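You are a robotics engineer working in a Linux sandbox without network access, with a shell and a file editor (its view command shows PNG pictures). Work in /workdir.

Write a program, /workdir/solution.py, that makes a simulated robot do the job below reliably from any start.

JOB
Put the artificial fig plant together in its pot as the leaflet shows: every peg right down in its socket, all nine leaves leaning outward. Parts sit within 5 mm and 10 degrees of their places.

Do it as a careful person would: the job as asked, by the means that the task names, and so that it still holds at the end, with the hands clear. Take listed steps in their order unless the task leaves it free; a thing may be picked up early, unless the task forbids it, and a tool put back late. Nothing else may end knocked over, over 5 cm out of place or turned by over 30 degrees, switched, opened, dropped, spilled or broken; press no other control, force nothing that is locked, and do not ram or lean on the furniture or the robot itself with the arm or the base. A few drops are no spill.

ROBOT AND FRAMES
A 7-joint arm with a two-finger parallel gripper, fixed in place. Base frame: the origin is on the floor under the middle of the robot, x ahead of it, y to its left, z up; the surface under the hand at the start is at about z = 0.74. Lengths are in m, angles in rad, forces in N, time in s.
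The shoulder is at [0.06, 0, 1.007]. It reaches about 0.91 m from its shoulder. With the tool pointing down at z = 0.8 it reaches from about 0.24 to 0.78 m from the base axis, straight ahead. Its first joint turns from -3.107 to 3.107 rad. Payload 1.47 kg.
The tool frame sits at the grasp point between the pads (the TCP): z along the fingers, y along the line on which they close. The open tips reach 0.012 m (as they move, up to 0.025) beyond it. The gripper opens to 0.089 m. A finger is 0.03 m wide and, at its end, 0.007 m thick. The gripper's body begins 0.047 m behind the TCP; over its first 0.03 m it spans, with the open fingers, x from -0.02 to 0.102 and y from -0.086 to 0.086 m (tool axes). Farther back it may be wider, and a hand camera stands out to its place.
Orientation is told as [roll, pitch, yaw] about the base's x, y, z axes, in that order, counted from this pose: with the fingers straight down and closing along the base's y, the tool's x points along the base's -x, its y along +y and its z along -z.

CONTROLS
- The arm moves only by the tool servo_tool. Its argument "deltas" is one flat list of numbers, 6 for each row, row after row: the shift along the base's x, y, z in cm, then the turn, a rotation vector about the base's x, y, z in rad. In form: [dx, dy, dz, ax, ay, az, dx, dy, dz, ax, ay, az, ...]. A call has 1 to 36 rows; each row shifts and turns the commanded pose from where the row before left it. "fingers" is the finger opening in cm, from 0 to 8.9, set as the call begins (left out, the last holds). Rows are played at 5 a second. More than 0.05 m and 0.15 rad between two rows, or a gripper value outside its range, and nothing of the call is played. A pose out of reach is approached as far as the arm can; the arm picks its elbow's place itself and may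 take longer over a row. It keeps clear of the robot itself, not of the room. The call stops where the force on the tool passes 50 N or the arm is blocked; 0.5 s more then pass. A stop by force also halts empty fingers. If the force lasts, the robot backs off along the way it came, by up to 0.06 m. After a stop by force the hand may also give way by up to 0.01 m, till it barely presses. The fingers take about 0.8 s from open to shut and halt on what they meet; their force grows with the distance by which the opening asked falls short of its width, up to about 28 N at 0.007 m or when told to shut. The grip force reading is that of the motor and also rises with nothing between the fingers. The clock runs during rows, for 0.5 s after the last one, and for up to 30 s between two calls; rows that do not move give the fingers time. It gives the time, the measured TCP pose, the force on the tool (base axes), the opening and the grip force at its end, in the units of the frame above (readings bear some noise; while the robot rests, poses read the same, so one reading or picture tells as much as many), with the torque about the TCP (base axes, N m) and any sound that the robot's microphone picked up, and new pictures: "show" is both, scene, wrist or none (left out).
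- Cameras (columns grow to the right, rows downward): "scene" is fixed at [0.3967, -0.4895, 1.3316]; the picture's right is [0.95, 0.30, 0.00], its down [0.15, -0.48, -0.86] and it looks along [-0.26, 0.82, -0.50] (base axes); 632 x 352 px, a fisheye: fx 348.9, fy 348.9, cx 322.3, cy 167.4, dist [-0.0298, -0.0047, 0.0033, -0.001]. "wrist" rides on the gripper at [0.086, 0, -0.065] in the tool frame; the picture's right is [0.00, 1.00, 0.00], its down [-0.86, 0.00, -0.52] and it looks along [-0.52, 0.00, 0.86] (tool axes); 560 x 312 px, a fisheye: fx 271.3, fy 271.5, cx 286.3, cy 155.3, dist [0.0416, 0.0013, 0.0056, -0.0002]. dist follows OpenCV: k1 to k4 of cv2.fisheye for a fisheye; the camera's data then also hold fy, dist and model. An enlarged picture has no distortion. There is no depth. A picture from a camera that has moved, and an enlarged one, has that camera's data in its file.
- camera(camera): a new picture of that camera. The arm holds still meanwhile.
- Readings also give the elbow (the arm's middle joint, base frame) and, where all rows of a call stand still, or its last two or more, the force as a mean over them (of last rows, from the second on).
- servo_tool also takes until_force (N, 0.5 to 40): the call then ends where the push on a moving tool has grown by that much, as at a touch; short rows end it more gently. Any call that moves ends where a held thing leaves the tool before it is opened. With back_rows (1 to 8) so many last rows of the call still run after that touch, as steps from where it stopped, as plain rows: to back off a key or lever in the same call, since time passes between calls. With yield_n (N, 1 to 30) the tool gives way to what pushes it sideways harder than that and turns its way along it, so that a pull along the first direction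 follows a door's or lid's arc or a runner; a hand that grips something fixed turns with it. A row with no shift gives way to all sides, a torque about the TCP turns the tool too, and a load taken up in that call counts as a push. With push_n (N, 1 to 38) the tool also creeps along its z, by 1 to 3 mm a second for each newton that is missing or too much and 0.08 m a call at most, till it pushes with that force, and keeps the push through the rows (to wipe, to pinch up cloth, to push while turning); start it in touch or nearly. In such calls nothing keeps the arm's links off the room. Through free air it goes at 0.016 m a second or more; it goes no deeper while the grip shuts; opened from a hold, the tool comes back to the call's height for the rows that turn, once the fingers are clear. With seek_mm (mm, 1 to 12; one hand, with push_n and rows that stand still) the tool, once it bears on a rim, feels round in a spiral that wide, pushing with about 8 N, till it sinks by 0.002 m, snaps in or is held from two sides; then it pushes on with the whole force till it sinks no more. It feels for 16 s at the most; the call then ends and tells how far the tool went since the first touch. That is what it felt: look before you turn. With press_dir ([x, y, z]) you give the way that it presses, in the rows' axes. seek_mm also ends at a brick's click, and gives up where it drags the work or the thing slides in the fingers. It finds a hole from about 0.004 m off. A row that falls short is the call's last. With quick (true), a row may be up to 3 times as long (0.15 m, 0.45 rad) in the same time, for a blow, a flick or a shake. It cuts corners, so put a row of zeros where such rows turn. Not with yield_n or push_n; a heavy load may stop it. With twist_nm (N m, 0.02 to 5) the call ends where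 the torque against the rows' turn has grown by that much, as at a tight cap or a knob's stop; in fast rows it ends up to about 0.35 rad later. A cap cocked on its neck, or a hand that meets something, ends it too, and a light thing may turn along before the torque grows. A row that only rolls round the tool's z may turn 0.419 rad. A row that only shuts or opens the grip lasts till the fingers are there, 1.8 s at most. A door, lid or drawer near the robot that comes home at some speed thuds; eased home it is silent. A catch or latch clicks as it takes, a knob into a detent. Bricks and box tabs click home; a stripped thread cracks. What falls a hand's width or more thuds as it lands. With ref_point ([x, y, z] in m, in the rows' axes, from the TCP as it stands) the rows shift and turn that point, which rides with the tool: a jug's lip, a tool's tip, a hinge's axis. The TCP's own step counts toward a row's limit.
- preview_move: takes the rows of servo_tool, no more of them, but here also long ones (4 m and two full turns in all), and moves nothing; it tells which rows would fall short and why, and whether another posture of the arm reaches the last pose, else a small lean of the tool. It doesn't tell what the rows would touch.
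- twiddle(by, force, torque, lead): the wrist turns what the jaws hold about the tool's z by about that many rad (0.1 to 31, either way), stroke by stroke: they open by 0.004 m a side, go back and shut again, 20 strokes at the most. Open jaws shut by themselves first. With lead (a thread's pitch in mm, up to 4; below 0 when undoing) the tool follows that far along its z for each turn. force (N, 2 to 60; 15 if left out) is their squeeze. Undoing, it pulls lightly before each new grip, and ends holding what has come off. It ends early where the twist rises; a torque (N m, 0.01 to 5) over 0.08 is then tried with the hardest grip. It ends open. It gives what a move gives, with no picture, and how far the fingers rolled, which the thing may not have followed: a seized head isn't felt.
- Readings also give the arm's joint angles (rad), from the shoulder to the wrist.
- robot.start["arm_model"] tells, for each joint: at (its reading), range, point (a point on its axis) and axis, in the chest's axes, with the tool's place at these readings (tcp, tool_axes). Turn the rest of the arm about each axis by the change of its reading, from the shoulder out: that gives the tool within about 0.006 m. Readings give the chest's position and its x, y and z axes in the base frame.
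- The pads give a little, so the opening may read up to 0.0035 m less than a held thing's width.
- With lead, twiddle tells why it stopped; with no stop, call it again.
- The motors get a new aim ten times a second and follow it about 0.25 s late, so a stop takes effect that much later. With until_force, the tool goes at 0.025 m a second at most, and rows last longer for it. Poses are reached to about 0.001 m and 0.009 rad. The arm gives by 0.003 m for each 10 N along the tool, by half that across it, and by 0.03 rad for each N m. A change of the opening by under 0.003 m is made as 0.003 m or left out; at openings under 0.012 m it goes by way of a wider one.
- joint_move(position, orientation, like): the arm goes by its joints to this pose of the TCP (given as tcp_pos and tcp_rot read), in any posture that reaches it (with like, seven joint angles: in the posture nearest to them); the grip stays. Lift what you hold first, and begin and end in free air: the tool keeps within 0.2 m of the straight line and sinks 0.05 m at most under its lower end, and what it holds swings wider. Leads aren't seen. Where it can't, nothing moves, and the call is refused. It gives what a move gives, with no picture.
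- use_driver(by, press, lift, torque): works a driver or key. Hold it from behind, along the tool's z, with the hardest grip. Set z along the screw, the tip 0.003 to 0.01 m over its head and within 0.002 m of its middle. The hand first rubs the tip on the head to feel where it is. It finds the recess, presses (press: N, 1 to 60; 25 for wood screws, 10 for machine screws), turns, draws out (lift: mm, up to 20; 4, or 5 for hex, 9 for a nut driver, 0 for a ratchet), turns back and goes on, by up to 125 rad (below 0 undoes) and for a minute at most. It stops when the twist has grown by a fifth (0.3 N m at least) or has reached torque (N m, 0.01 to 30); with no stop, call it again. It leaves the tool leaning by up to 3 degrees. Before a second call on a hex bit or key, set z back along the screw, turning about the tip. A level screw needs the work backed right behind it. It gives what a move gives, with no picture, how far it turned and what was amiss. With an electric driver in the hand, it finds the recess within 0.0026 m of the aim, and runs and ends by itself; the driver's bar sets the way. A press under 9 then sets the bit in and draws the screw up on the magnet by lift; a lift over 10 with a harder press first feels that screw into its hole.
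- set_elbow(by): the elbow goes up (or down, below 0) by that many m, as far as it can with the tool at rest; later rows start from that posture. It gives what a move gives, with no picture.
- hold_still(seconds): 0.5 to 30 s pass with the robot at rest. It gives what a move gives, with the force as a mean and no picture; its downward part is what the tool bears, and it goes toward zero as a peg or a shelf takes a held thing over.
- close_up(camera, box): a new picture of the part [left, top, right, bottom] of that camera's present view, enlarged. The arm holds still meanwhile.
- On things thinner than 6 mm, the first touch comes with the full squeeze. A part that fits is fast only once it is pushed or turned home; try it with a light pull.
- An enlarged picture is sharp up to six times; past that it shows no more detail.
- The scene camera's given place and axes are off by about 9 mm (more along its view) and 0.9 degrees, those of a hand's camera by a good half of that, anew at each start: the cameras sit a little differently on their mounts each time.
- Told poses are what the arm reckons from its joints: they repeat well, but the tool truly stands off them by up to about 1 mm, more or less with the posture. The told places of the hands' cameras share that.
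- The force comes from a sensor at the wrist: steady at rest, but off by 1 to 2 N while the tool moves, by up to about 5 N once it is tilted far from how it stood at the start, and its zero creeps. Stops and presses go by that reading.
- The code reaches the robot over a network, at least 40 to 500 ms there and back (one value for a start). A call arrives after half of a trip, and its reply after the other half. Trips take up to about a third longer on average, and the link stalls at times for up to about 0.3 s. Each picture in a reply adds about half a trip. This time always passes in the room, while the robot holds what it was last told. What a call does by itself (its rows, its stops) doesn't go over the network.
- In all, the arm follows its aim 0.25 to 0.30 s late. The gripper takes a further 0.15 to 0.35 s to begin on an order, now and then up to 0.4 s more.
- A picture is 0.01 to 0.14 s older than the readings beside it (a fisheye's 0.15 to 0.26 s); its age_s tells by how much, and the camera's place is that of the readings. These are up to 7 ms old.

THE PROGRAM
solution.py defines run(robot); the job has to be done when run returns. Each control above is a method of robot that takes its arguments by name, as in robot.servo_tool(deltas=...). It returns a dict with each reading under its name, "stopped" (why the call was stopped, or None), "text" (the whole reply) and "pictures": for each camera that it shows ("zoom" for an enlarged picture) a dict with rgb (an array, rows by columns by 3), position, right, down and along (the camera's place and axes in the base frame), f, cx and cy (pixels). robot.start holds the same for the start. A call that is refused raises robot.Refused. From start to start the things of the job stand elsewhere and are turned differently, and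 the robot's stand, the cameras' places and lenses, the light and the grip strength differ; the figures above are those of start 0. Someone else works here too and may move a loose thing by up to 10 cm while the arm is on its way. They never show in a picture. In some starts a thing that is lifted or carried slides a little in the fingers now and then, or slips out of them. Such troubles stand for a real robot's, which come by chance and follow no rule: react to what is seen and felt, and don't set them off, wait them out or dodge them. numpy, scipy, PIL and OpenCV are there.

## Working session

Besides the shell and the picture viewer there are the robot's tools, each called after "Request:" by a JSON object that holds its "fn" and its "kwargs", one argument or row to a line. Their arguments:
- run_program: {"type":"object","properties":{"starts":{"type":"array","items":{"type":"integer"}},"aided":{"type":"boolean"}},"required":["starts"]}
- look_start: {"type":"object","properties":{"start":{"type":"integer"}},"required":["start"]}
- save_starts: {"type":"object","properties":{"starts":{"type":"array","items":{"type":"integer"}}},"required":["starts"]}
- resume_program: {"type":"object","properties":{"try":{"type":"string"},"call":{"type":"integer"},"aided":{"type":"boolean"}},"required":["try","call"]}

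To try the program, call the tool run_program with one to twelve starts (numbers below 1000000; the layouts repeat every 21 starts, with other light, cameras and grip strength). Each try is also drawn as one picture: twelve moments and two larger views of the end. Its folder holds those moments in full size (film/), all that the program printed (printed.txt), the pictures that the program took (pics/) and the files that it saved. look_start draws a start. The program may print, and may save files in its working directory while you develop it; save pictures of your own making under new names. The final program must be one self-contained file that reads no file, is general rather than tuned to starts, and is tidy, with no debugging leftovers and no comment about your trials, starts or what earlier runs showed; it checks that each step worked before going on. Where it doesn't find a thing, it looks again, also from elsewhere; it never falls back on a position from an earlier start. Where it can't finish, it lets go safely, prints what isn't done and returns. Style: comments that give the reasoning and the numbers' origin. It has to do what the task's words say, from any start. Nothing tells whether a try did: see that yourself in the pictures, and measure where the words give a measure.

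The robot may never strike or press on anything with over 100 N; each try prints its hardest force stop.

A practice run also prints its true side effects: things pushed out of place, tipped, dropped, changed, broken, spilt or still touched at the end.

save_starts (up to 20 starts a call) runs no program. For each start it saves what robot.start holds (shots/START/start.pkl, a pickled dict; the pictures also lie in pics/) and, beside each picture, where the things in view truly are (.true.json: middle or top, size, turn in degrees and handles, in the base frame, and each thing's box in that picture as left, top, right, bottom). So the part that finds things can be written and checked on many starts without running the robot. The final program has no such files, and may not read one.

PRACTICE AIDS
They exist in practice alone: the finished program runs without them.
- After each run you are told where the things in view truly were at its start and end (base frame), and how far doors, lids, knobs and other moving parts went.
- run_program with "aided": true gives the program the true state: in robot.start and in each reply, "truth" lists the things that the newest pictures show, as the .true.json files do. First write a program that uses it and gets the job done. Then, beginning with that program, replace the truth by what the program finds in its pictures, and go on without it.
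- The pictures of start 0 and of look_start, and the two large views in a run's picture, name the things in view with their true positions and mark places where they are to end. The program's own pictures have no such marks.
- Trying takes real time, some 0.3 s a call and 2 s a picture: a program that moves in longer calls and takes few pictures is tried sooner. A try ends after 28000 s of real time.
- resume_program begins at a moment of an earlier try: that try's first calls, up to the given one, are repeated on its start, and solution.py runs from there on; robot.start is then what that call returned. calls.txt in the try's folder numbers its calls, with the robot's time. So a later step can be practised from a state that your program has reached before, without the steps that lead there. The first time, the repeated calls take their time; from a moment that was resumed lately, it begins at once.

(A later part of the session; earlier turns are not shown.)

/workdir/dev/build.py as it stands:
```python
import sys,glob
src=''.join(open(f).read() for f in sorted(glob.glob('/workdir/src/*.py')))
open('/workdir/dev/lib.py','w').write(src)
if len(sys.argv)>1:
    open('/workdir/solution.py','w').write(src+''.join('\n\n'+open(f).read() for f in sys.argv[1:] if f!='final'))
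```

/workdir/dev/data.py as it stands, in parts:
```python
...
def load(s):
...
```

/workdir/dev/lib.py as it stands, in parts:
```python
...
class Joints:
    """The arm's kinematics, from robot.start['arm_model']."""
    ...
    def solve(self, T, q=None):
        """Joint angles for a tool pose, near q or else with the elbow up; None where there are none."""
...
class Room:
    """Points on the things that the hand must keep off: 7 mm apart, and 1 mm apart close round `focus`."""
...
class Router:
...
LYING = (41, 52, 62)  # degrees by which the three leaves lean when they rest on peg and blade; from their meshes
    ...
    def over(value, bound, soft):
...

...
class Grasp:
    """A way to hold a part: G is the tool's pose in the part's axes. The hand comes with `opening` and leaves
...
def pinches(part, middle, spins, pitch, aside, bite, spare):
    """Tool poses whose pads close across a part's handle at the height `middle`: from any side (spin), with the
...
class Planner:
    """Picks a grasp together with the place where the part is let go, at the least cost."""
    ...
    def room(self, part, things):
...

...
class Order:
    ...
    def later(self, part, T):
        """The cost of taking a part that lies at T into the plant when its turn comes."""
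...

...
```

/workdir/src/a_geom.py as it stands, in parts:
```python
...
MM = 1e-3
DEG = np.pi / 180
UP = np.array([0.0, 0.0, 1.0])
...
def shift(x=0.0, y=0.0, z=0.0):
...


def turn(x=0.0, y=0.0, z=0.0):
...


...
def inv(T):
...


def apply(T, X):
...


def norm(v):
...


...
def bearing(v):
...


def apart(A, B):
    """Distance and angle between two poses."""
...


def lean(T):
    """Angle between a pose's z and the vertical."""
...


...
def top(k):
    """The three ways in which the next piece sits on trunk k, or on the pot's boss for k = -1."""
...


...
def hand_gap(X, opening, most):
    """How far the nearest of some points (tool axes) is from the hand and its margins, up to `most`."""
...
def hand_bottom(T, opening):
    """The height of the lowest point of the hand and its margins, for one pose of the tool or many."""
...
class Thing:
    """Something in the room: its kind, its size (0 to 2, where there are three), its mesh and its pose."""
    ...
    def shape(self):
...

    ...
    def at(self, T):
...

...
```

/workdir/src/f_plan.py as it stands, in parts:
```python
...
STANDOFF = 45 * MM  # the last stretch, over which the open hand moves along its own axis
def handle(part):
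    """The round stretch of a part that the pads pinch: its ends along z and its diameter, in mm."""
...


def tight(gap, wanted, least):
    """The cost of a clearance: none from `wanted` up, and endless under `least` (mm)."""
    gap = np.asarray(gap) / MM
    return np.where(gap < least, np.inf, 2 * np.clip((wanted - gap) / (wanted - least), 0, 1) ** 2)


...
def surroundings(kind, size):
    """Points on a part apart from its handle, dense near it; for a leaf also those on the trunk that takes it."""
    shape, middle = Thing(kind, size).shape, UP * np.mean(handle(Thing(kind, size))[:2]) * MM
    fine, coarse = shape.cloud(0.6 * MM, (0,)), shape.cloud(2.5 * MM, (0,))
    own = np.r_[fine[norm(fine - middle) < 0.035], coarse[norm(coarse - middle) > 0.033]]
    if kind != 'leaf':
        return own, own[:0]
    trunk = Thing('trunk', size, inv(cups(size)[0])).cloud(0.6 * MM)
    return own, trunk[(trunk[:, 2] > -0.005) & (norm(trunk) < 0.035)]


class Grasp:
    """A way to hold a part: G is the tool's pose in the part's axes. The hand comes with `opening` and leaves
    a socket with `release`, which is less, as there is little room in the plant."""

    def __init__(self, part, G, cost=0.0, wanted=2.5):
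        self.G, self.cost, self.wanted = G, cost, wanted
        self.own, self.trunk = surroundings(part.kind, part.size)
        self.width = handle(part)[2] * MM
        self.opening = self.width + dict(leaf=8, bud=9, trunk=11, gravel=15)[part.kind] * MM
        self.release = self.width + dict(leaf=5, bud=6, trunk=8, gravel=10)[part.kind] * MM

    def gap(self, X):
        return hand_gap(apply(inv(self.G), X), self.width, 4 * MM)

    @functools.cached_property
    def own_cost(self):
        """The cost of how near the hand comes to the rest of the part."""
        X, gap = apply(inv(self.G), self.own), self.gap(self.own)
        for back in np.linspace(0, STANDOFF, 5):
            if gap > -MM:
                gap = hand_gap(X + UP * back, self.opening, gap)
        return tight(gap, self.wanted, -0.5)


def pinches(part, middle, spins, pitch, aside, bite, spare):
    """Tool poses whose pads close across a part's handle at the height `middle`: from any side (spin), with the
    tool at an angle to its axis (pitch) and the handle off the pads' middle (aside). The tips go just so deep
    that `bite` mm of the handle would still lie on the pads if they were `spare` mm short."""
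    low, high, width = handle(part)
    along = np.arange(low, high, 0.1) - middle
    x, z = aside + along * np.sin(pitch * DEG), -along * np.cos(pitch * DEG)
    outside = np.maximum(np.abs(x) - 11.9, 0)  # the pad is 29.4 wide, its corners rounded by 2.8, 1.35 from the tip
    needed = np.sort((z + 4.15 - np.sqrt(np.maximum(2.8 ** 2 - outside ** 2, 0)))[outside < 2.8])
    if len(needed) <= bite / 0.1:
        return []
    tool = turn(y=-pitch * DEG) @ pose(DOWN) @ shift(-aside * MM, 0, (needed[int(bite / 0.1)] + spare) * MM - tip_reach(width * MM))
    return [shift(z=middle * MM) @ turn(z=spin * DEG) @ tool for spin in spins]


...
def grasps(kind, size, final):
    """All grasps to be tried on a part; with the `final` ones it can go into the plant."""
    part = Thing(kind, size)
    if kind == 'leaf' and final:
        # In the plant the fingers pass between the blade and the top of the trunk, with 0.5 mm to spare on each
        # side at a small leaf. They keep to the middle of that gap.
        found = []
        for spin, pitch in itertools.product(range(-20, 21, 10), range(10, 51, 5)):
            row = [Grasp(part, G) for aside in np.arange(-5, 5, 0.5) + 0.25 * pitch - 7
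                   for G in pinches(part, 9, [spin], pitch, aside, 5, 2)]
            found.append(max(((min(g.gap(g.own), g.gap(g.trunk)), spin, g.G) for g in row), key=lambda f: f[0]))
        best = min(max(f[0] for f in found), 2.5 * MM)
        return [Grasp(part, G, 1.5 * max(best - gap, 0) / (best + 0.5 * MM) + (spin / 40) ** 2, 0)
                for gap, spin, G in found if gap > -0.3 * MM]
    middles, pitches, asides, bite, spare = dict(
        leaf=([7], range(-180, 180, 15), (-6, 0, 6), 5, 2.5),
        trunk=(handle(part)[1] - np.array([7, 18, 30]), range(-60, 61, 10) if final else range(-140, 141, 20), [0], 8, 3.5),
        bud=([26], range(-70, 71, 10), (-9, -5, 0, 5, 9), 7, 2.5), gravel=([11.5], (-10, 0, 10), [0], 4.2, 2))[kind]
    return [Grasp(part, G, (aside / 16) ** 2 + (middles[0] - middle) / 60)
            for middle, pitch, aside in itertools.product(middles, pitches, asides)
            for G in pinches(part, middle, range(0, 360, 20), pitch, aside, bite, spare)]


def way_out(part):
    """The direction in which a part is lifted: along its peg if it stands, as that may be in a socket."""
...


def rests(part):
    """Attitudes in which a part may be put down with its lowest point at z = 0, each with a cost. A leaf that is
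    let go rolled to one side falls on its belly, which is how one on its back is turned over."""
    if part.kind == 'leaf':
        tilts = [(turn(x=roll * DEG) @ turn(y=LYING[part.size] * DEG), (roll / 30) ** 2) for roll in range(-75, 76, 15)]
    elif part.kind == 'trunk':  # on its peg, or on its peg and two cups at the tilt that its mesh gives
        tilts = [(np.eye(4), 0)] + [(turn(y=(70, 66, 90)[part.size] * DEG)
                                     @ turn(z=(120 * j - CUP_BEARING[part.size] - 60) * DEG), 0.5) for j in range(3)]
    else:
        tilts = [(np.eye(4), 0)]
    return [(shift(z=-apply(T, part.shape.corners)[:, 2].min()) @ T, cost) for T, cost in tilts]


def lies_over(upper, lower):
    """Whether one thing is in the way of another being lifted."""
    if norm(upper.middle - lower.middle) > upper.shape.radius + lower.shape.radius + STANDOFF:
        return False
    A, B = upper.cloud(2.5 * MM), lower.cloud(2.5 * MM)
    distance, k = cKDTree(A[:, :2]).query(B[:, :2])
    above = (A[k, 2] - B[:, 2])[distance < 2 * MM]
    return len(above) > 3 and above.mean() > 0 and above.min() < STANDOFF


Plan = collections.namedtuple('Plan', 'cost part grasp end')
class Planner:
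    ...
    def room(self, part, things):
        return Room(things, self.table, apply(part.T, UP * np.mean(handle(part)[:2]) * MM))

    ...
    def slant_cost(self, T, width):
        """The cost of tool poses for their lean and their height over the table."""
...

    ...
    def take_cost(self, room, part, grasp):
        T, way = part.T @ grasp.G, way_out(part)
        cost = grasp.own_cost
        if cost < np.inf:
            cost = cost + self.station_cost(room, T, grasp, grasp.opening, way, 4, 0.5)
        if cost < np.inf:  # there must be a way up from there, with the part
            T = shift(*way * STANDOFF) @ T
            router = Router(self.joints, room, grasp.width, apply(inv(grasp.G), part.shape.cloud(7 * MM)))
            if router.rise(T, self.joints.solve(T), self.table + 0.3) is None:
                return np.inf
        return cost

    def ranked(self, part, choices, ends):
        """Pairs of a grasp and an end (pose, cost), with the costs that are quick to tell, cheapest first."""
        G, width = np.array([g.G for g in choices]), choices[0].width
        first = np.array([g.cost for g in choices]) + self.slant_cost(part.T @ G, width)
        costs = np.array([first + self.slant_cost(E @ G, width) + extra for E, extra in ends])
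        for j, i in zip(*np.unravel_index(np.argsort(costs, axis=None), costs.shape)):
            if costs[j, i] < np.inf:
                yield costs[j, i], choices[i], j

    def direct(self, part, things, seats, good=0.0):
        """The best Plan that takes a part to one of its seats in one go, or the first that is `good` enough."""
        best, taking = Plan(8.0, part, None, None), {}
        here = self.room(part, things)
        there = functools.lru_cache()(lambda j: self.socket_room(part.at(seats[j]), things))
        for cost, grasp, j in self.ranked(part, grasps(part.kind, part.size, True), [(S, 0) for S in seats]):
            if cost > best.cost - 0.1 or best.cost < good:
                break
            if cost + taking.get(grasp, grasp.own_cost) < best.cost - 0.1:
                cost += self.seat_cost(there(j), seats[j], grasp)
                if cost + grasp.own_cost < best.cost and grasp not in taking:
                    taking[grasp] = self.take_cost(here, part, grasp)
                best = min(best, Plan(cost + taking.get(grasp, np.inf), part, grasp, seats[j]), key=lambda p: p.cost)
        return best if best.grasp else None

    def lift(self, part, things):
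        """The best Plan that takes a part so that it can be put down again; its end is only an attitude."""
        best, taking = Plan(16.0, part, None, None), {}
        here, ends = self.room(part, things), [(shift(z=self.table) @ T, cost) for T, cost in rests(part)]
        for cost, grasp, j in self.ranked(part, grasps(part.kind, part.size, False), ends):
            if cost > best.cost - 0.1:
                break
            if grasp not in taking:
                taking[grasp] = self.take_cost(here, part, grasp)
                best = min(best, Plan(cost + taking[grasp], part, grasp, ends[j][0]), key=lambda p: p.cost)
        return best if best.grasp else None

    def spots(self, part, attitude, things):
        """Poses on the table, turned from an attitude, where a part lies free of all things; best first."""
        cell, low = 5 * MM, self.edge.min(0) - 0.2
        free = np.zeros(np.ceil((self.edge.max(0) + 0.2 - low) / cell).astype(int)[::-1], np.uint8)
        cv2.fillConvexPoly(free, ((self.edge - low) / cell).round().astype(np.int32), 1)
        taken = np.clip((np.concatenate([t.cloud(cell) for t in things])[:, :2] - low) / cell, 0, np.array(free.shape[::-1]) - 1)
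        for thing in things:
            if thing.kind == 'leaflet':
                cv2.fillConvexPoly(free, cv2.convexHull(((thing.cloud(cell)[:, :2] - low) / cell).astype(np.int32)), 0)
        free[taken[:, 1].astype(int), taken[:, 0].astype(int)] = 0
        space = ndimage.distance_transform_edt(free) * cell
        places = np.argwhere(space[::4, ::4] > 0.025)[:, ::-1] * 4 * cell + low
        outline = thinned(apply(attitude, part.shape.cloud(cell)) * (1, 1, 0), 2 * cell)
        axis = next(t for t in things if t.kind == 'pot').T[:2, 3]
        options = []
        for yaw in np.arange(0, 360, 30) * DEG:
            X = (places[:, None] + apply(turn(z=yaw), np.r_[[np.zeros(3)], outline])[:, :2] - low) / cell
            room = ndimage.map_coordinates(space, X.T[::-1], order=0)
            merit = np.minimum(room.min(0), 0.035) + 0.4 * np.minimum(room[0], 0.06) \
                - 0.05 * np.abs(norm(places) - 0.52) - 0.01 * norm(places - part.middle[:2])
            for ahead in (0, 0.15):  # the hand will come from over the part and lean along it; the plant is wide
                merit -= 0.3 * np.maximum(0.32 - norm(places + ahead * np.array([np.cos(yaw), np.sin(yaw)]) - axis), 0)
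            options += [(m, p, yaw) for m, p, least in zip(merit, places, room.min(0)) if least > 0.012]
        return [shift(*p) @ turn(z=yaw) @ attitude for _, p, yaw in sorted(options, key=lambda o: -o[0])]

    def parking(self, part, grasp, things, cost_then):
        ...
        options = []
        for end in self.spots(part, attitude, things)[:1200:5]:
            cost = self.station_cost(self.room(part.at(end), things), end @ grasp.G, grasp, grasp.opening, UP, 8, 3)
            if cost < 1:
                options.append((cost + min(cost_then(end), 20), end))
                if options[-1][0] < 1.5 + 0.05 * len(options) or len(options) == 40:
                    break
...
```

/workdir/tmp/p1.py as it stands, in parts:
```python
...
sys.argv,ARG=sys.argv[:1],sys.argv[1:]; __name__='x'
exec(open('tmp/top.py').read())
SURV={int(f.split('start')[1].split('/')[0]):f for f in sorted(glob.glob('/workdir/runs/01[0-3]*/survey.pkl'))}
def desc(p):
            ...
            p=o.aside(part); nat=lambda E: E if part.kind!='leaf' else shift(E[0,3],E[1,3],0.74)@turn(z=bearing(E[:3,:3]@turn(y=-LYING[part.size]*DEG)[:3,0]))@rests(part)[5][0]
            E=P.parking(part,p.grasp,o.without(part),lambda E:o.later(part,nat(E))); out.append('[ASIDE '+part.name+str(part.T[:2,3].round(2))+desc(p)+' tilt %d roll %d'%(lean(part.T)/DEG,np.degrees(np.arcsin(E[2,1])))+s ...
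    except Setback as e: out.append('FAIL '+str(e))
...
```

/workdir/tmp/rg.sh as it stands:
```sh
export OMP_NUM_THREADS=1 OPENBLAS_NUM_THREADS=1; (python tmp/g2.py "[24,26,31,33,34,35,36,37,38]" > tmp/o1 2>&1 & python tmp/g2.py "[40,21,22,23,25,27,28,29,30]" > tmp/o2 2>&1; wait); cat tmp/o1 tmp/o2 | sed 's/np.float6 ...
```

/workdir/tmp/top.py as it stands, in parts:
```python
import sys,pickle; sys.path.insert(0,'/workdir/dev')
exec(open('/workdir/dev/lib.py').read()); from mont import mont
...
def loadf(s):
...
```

View /workdir/tmp/a.png

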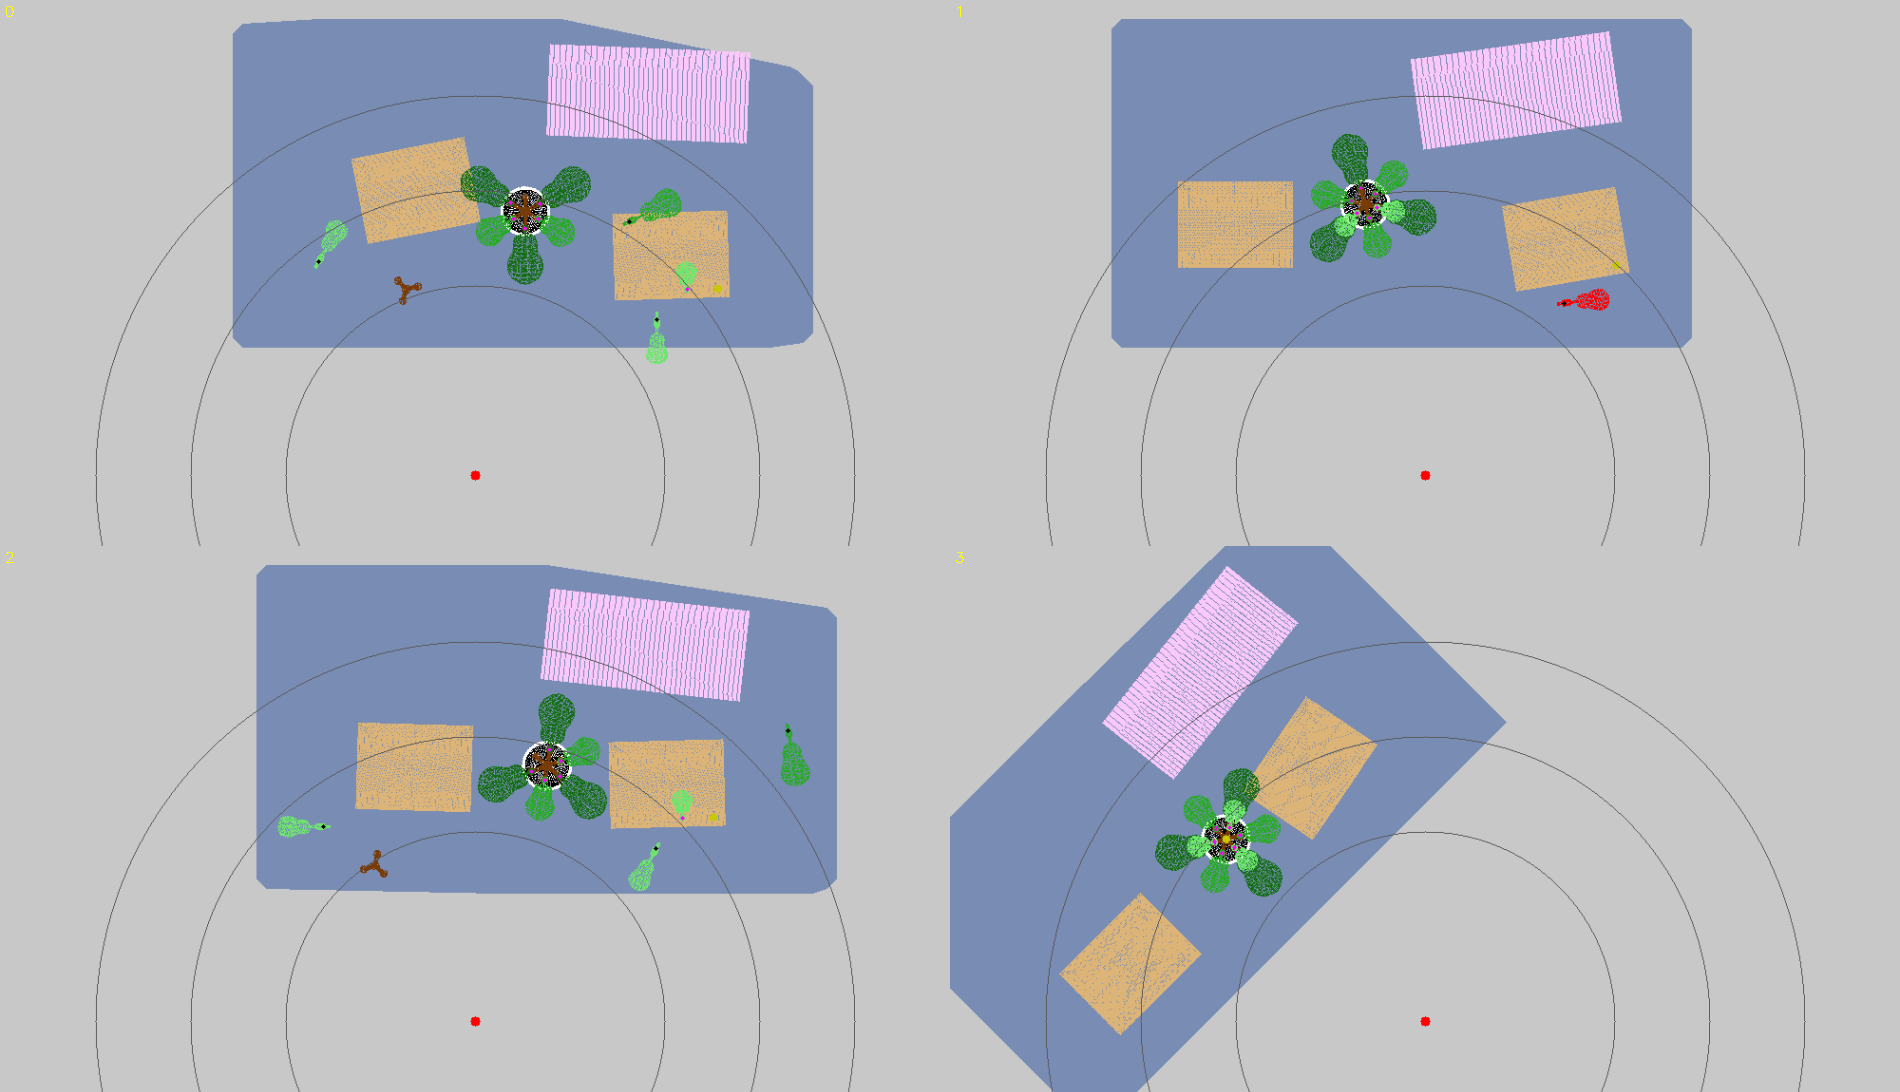

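```bash
cd /workdir && cat > tmp/p5.py <<'E'
import sys,time,pickle,glob; sys.path.insert(0,'/workdir/dev')
__name__='x'; exec(open('tmp/top.py').read())
SURV={int(f.split('start')[1].split('/')[0]):f for f in sorted(glob.glob('/workdir/runs/01[0-3]*/survey.pkl'))}
for s,xy in ((33,(0.534,-0.324)),(38,(0.613,-0.659))):
    J=Joints(pickle.load(open(SURV[s],'rb'))['start']); things,hull,err=loadf(s); P=Planner(J,0.74,hull[:,0]*MM)
    l=min(things,key=lambda t:norm(t.T[:2,3]-xy)); oth=[t for t in things if t.kind=='holder']; room=P.room(l,oth)
    H=min(oth,key=lambda t:norm(t.middle-l.middle)); print('in holder',(inv(H.T)@l.T)[:3].round(3).tolist())
    for yaw in (0,-15,15,-30,30):
      c=apply(l.T,UP*0.007); L=l.at(shift(*c)@turn(z=yaw*DEG)@shift(*-c)@l.T); res=[]
      for pitch in range(0,120,10):
        for aside in (-12,-9,-6,0,6,9,12):
          for spin,G in zip(range(-40,41,10),pinches(l,7,range(-40,41,10),pitch,aside,5,2)):
            g=Grasp(l,G); T=L.T@G
            if hand_bottom(T,0.02)<0.741: continue
            gap=room.gap(T,0.0203+abs(yaw)*0.0004,0.005,floor=False)
            if gap<-MM: continue
            own=hand_gap(apply(inv(T)@l.T,g.own),0.0203+abs(yaw)*0.0004,0.005)
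            if own<0 or g.gap(g.own)<-0.5*MM: continue
            q=J.solve(T)
            if q is not None: res.append((round(min(gap,own,hand_bottom(T,0.02)-0.74)/MM,1),round(q[3],2),spin,pitch,aside))
      print(s,yaw,len(res),str(sorted(res)[::-1][:5]).replace('np.float64',''))
E
python tmp/p5.py
```

```text
in holder [[0.23, 0.917, 0.327, 0.074], [-0.538, 0.4, -0.742, 0.086], [-0.811, -0.005, 0.585, 0.017]]
33 0 4 [((-0.3), (0.62), -40, 40, -12), ((-0.6), (0.58), -40, 40, -9), ((-0.8), (0.54), -40, 40, -6), ((-1.0), (0.93), -40, 50, 0)]
33 -15 10 [((0.2), (0.71), -40, 50, -12), ((0.2), (0.69), -40, 50, -9), ((0.2), (0.68), -40, 50, -6), ((-0.5), (0.62), -30, 30, -12), ((-0.6), (0.94), -30, 40, -12)]
33 15 15 [((1.1), (0.93), -40, 40, -12), ((0.8), (0.91), -40, 40, -9), ((0.5), (0.88), -40, 40, -6), ((0.3), (1.17), -40, 50, 0), ((-0.0), (1.22), -40, 50, -9)]
33 -30 3 [((0.7), (0.94), -30, 40, -12), ((0.5), (1.04), -30, 50, -12), ((0.5), (1.03), -30, 50, -9)]
33 30 24 [((3.0), (0.72), -40, 30, -12), ((2.9), (1.17), -40, 40, -12), ((2.6), (1.16), -40, 40, -9), ((2.3), (1.14), -40, 40, -6), ((2.3), (0.67), -40, 30, -9)]
in holder [[-0.609, 0.143, -0.78, 0.106], [-0.106, -0.989, -0.098, -0.258], [-0.786, 0.023, 0.618, 0.009]]
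38 0 0 []
38 -15 4 [((1.8), (0.6), 40, 20, -12), ((1.8), (0.45), 40, 30, -12), ((1.7), (0.5), 40, 10, -12), ((1.2), (0.49), 40, 30, -9)]
38 15 0 []
38 -30 18 [((5.0), (0.8), 20, 0, -12), ((5.0), (0.68), 20, 10, -12), ((5.0), (0.54), 10, 10, -12), ((4.8), (0.78), 10, 0, -12), ((4.5), (0.58), 10, 10, -9)]
38 30 0 []
```

```bash
cd /workdir && python - <<'E'
p='/workdir/src/f_plan.py'; s=open(p).read()
a=s.index("class Grasp:"); b=s.index("def pinches(")
s=s[:a]+'''class Grasp:
    """A way to hold a part. G is the tool's pose in the part's axes; `approach` differs from it where the pads
    come askew and swivel the part as they shut. The hand comes with `opening` and leaves a socket with
    `release`, which is less, as there is little room in the plant."""

    def __init__(self, part, G, cost=0.0, wanted=2.5):
        self.G, self.approach, self.cost, self.wanted = G, G, cost, wanted
        self.own, self.trunk = surroundings(part.kind, part.size)
        self.width = handle(part)[2] * MM
        self.opening = self.width + dict(leaf=8, bud=9, trunk=11, gravel=15)[part.kind] * MM
        self.release = self.width + dict(leaf=5, bud=6, trunk=8, gravel=10)[part.kind] * MM

    def askew(self, part, angle):
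        """The same grasp, with the hand turned about the vertical through the handle of a lying part."""
        other, middle = Grasp(part, self.G, self.cost), centre(part)
        other.approach = inv(part.T) @ shift(*middle) @ turn(z=angle) @ shift(*-middle) @ part.T @ self.G
        other.opening += 22 * MM * abs(np.sin(angle))
        return other

    def gap(self, X):
        return hand_gap(apply(inv(self.G), X), self.width, 4 * MM)

    @functools.cached_property
    def own_cost(self):
        """The cost of how near the hand comes to the rest of the part."""
        X, gap = apply(inv(self.approach), self.own), self.gap(self.own)
        for back in np.linspace(0, STANDOFF, 5):
            if gap > -MM:
                gap = hand_gap(X + UP * back, self.opening, gap)
        return tight(gap, self.wanted, -0.5)


'''+s[b:]
s=s.replace('''def tight(''','''def centre(part):
    """The middle of a part's handle."""
    return apply(part.T, UP * np.mean(handle(part)[:2]) * MM)


def tight(''')
s=s.replace('''    shape, middle = Thing(kind, size).shape, UP * np.mean(handle(Thing(kind, size))[:2]) * MM
''','''    shape, middle = Thing(kind, size).shape, centre(Thing(kind, size, np.eye(4)))
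''')
s=s.replace("Room(things, self.table, apply(part.T, UP * np.mean(handle(part)[:2]) * MM))","Room(things, self.table, centre(part))")
s=s.replace("leaf=([7], range(-180, 180, 15), (-6, 0, 6), 5, 2.5)","leaf=([7], range(-180, 180, 12), (-11, -6, 0, 6, 11), 5, 2.2)")
s=s.replace("(aside / 16) ** 2 + (middles","(aside / 12) ** 2 + (middles")
s=s.replace("range(0, 360, 20), pitch, aside, bite, spare)","range(0, 360, 12 if kind == 'leaf' else 20), pitch, aside, bite, spare)")
a=s.index("def rests("); b=s.index("    elif part.kind == 'trunk':  # on its peg, or")
s=s[:a]+'''def rests(part):
    """Attitudes in which a part may be put down with its lowest point at z = 0, each with a cost; the first is the
    one that it comes to rest in. A leaf falls on its belly from any tilt up to 120 degrees, where it stands on
    the tip of its blade. That is how one on its back is turned over."""
    if part.kind == 'leaf':
        lying = LYING[part.size]
        tilts = [(turn(x=roll * DEG) @ turn(y=tilt * DEG), (roll / 30) ** 2 + ((tilt - lying) / 35) ** 2)
                 for tilt in [lying, lying - 15] + list(range(120, lying + 8, -15)) for roll in (0, -20, 20, -40, 40)]
'''+s[b:]
s=s.replace("T, way = part.T @ grasp.G, way_out(part)","T, way = part.T @ grasp.approach, way_out(part)")
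a=s.index("    def ranked("); b=s.index("    def direct(")
s=s[:a]+'''    def ranked(self, part, choices, ends):
        """Pairs of a grasp and an end (pose, cost), with the costs that are quick to tell, cheapest first."""
        width = choices[0].width
        first = np.array([g.cost for g in choices]) + self.slant_cost(part.T @ np.array([g.approach for g in choices]), width)
        usable = np.flatnonzero(first < np.inf)
        G = np.array([choices[i].G for i in usable]).reshape(-1, 4, 4)
        costs = np.array([first[usable] + self.slant_cost(E @ G, width) + extra for E, extra in ends])
        for j, i in zip(*np.unravel_index(np.argsort(costs, axis=None)[:np.isfinite(costs).sum()], costs.shape)):
            yield costs[j, i], choices[usable[i]], j

'''+s[b:]
a=s.index("    def lift("); b=s.index("    def spots(")
s=s[:a]+'''    def lift(self, part, things):
        """The best Plan that takes a part so that it can be put down again; its end is only an attitude."""
        best, taking = Plan(16.0, part, None, None), {}
        here, ends = self.room(part, things), [(shift(z=self.table) @ T, cost) for T, cost in rests(part)]
        lying = part.kind == 'leaf' and 25 * DEG < lean(part.T) < 100 * DEG
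        for angle in (0, 15, -15, 30, -30) if lying else (0,):
            extra = abs(angle) / 15 + 2 * (angle != 0)
            if extra > best.cost:
                break
            choices = [g.askew(part, angle * DEG) if angle else g for g in grasps(part.kind, part.size, False)]
            for cost, grasp, j in self.ranked(part, choices, ends):
                if cost + extra > best.cost - 0.1:
                    break
                if grasp not in taking:
                    taking[grasp] = self.take_cost(here, part, grasp)
                    best = min(best, Plan(cost + extra + taking[grasp], part, grasp, ends[j][0]), key=lambda p: p.cost)
        return best if best.grasp else None

'''+s[b:]
s=s.replace('''def lies_over(''','''def settled(part, T):
    """Where a part that is let go at T, touching the table, is likely to come to rest."""
    if part.kind != 'leaf':
        return T
    lowest = part.shape.corners[apply(T, part.shape.corners)[:, 2].argmin()]
    rest = turn(z=bearing(T[:3, 1]) - np.pi / 2) @ rests(part)[0][0]
    return shift(*apply(T, lowest) - apply(rest, lowest) * (1, 1, 0)) @ rest


def lies_over(''')
s=s.replace('''        for end in self.spots(part, attitude, things)[:1200:5]:
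''','''        for spot in self.spots(part, settled(part, attitude), things)[:1200:5]:
            end = spot @ attitude
''').replace("cost + min(cost_then(end), 20), end","cost + min(cost_then(settled(part, end)), 20), end")
s=s.replace("return [shift(*p) @ turn(z=yaw) @ attitude for","return [shift(*p) @ turn(z=yaw) for")
s=s.replace('"""Poses on the table, turned from an attitude, where a part lies free of all things; best first."""','"""Shifts and turns over the table after which a part in this attitude lies free of all things; best first."""')
s=s.replace("np.r_[[np.zeros(3)], outline]","np.r_[[attitude[:3, 3]], outline]")
open(p,'w').write(s)
p='/workdir/tmp/p1.py'; s=open(p).read()
s=s.replace("o.later(part,nat(E))","o.later(part,E)").replace("part.T=nat(E)","part.T=settled(part,E)").replace("' tilt %d roll %d'%(lean(part.T)/DEG,","' tilt %d>%d sw%d roll %d'%(lean(part.T)/DEG,lean(E)/DEG,apart(p.grasp.G,p.grasp.approach)[1]/DEG,")
open(p,'w').write(s)
E
python dev/build.py && (timeout 550 python tmp/p1.py "[33,24,28]" > tmp/o1 & timeout 550 python tmp/p1.py "[37,38]" > tmp/o2; wait); cat tmp/o1 tmp/o2
```

```text
33 86s gG lT [ASIDE medium leaf[ 0.56 -0.24]0.0(s180 p-48 l4) tilt 52>51 sw0 roll 0[0.43 0.29]] [ASIDE small leaf[ 0.41 -0.13]0.0(s180 p-60 l3) tilt 62>62 sw0 roll 0[0.45 0.33]] lL lL lL mT mL [ASIDE medium leaf[ 0.61 -0.56]0.4(s-24 p48 l17) tilt 51>51 sw0 roll 0[0.43 0.25]] mL FAIL no way to take a medium leaf
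24 31s gG lT [ASIDE medium leaf[0.5  0.36]0.4(s168 p-48 l11) tilt 54>51 sw0 roll 0[0.51 0.07]] [ASIDE small leaf[0.38 0.19]0.0(s0 p60 l1) tilt 61>62 sw0 roll 0[0.65 0.03]] [ASIDE small leaf[0.57 0.2 ]0.1(s180 p-72 l7) tilt 64>62 sw0 roll 0[-0.15  0.67]] [ASIDE medium trunk[0.25 0.51]0.5(s60 p60 l5) tilt 65>66 sw0 roll -52[0.47 0.11]] [ASIDE short trunk[0.29 0.45]2.9(s120 p80 l14) tilt 65>90 sw0 roll -60[0.73 0.01]] lL2.3(s10 p45 l7) lL [ASIDE large leaf[0.12 0.78]0.9(s132 p-36 l16) tilt 43>41 sw0 roll 0[0.33 0.77]] lL mT mL mL [ASIDE medium leaf[0.7  0.11]0.0(s180 p-48 l4) tilt 52>51 sw0 roll 0[0.51 0.07]] mL2.1(s0 p30 l22) sT2.0(s-60 p-50 l40) sL sL sL bB
28 4s gG lT lL lL [ASIDE large leaf[0.72 0.46]1.3(s132 p-60 l24) tilt 42>44 sw0 roll 20[0.33 0.41]] lL mT mL mL FAIL no way to take a medium leaf
37 24s gG lT [ASIDE medium leaf[ 0.61 -0.11]0.0(s0 p48 l4) tilt 52>51 sw0 roll 0[ 0.33 -0.5 ]] [ASIDE small leaf[ 0.44 -0.08]0.0(s0 p60 l2) tilt 61>62 sw0 roll 0[0.33 0.6 ]] lL lL [ASIDE large leaf[0.55 0.55]0.5(s-156 p-60 l16) tilt 43>41 sw0 roll 0[ 0.33 -0.22]] lL mT mL mL3.0(s0 p30 l27) mL sT sL sL [ASIDE small leaf[ 0.36 -0.29]8.0(s0 p-180 l54) tilt 125>119 sw0 roll 0[ 0.33 -0.24]] sL3.7(s0 p15 l46) bB
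38 10s gG lT [ASIDE small leaf[ 0.43 -0.31]1.1(s180 p-12 l8) tilt 3>47 sw0 roll 0[0.39 0.34]] lL lL lL mT mL mL [ASIDE medium leaf[ 0.61 -0.66]1.7(s48 p36 l37) tilt 51>37 sw0 roll 0[ 0.33 -0.44]] mL sT sL sL sL3.7(s0 p15 l46) bB
```

```bash
cd /workdir && cat > tmp/p6.py <<'E'
import sys,time,pickle,glob; sys.path.insert(0,'/workdir/dev')
__name__='x'; exec(open('tmp/top.py').read())
SURV={int(f.split('start')[1].split('/')[0]):f for f in sorted(glob.glob('/workdir/runs/01[0-3]*/survey.pkl'))}
def sp(G):
    z=-G[:3,2]; y=G[:3,1]; psi=np.degrees(np.arctan2(-y[0],y[1])); zz=turn(z=-psi*DEG)[:3,:3]@z; return round(psi),round(np.degrees(np.arctan2(-zz[0],zz[2])))
s,xy=33,(0.534,-0.324)
J=Joints(pickle.load(open(SURV[s],'rb'))['start']); things,hull,err=loadf(s); P=Planner(J,0.74,hull[:,0]*MM)
l=min(things,key=lambda t:norm(t.T[:2,3]-xy)); oth=[t for t in things if t.kind in('holder','pot','leaflet')]; room=P.room(l,oth)
for ang in (0,15,30,45):
  t0=time.time(); res=[]
  for g in grasps('leaf',1,False):
    g=g.askew(l,ang*DEG); T=l.T@g.approach; c=P.slant_cost(T,g.width)
    if c<np.inf:
        gap=room.gap(T,g.opening,0.005,floor=False)
        if gap>-0.5*MM: res.append((round(gap/MM,1),sp(g.G),round(g.cost,1),round(float(c),1),round(float(g.own_cost),1),round(float(P.take_cost(room,l,g)),1)))
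  print(ang,round(time.time()-t0,1),len(res),str(sorted([r for r in res if r[4]<9])[::-1][:8]).replace('np.float64',''))
E
python tmp/p6.py
```

```text
0 0.9 84 [((1.8), (120, -36), 0.8, 1.0, 0.0, inf), ((1.8), (-60, 36), 0.8, 1.0, 0.0, inf), ((1.7), (120, -24), 0.8, 1.0, 1.9, inf), ((1.7), (-60, 24), 0.8, 1.0, 1.9, inf), ((1.4), (120, -36), 0.2, 1.0, 1.3, inf), ((1.4), (-60, 36), 0.2, 1.0, 1.3, inf), ((0.3), (132, -24), 0.8, 0.8, 0.0, inf), ((0.3), (132, -36), 0.8, 0.7, 0.0, inf)]
15 0.8 72 [((1.9), (132, -36), 0.8, 0.7, 0.0, inf), ((1.9), (-48, 36), 0.8, 0.7, 0.0, inf), ((1.8), (132, -24), 0.8, 0.8, 0.0, inf), ((1.8), (-48, 24), 0.8, 0.8, 0.0, inf), ((1.6), (132, -12), 0.8, 1.1, 1.3, inf), ((1.6), (-48, 12), 0.8, 1.1, 1.3, inf), ((1.5), (132, -36), 0.2, 0.7, 0.1, inf), ((1.5), (-48, 36), 0.2, 0.7, 0.1, inf)]
30 0.8 73 [((2.1), (132, -24), 0.8, 0.8, 0.0, inf), ((2.1), (-48, 24), 0.8, 0.8, 0.0, inf), ((1.9), (132, -12), 0.8, 1.1, 1.3, inf), ((1.9), (-48, 12), 0.8, 1.1, 1.3, inf), ((1.6), (132, -24), 0.2, 0.8, 1.9, inf), ((1.6), (-48, 24), 0.2, 0.8, 1.9, inf), ((1.5), (144, -36), 0.8, 0.5, 0.0, inf), ((1.5), (-36, 36), 0.8, 0.5, 0.0, inf)]
45 0.8 107 [((2.8), (144, -36), 0.8, 0.5, 0.0, inf), ((2.8), (-36, 36), 0.8, 0.5, 0.0, inf), ((2.7), (144, -24), 0.8, 0.7, 0.0, inf), ((2.7), (-36, 24), 0.8, 0.7, 0.0, inf), ((2.3), (144, -12), 0.8, 1.0, 0.0, inf), ((2.3), (-36, 12), 0.8, 1.0, 0.0, inf), ((2.2), (144, -48), 0.8, 0.4, 0.0, inf), ((2.2), (144, -48), 0.2, 0.4, 0.0, inf)]
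```

Request:
{"fn": "run_program", "kwargs": {
  "starts": [1],
  "aided": true
}}

```text
start 1: the program ran to its end; ended at 329 s after 190 calls; force stops 0; side effects: none; picture: runs/014_start1/film.png
truly, at the start (base frame, m): white plant pot middle [0.496, -0.13, 0.784], turned -95.0 degrees; gravel bed middle [0.309, -0.127, 0.748], turned -119.0 degrees; long trunk piece middle [0.361, 0.007, 0.782], turned -101.0 degrees; large plastic leaf middle [0.602, 0.092, 0.744], turned 68.0 degrees; large plastic leaf middle [0.527, 0.243, 0.797], turned 0.0 degrees; large plastic leaf middle [0.608, 0.386, 0.744], turned -26.0 degrees; medium trunk piece middle [0.274, 0.224, 0.777], turned 17.0 degrees; medium plastic leaf middle [0.551, -0.346, 0.8], turned 0.0 degrees; medium plastic leaf middle [0.551, -0.426, 0.8], turned 0.0 degrees; medium plastic leaf middle [0.551, -0.506, 0.8], turned 0.0 degrees; short trunk piece middle [0.375, 0.238, 0.778], turned 153.0 degrees; small plastic leaf middle [0.394, -0.254, 0.744], turned -24.0 degrees; small plastic leaf middle [0.293, -0.345, 0.744], turned 45.0 degrees; small plastic leaf middle [0.391, -0.471, 0.759], turned -4.0 degrees; plastic bud middle [0.388, -0.522, 0.784], turned -90.0 degrees; stem holder middle [0.422, 0.243, 0.753], turned -90.0 degrees
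truly, at the end (base frame, m): white plant pot middle [0.496, -0.13, 0.784], turned -95.0 degrees; gravel bed middle [0.496, -0.13, 0.82], turned -38.0 degrees; long trunk piece middle [0.503, -0.127, 0.852], turned 24.0 degrees; large plastic leaf middle [0.42, -0.077, 0.907], turned 144.0 degrees; large plastic leaf middle [0.482, -0.22, 0.909], turned -96.0 degrees; large plastic leaf middle [0.608, 0.386, 0.744], turned -26.0 degrees; medium trunk piece middle [0.274, 0.224, 0.777], turned 17.0 degrees; medium plastic leaf middle [0.551, -0.346, 0.8], turned 0.0 degrees; medium plastic leaf middle [0.551, -0.426, 0.8], turned 0.0 degrees; medium plastic leaf middle [0.551, -0.506, 0.8], turned 0.0 degrees; short trunk piece middle [0.375, 0.238, 0.778], turned 153.0 degrees; small plastic leaf middle [0.36, 0.419, 0.744], turned 0.0 degrees; small plastic leaf middle [0.293, -0.345, 0.744], turned 45.0 degrees; small plastic leaf middle [0.391, -0.471, 0.759], turned -4.0 degrees; plastic bud middle [0.388, -0.522, 0.784], turned -90.0 degrees; leaflet middle [0.726, -0.266, 0.873], turned -91.0 degrees
done 4 cpu 24
```

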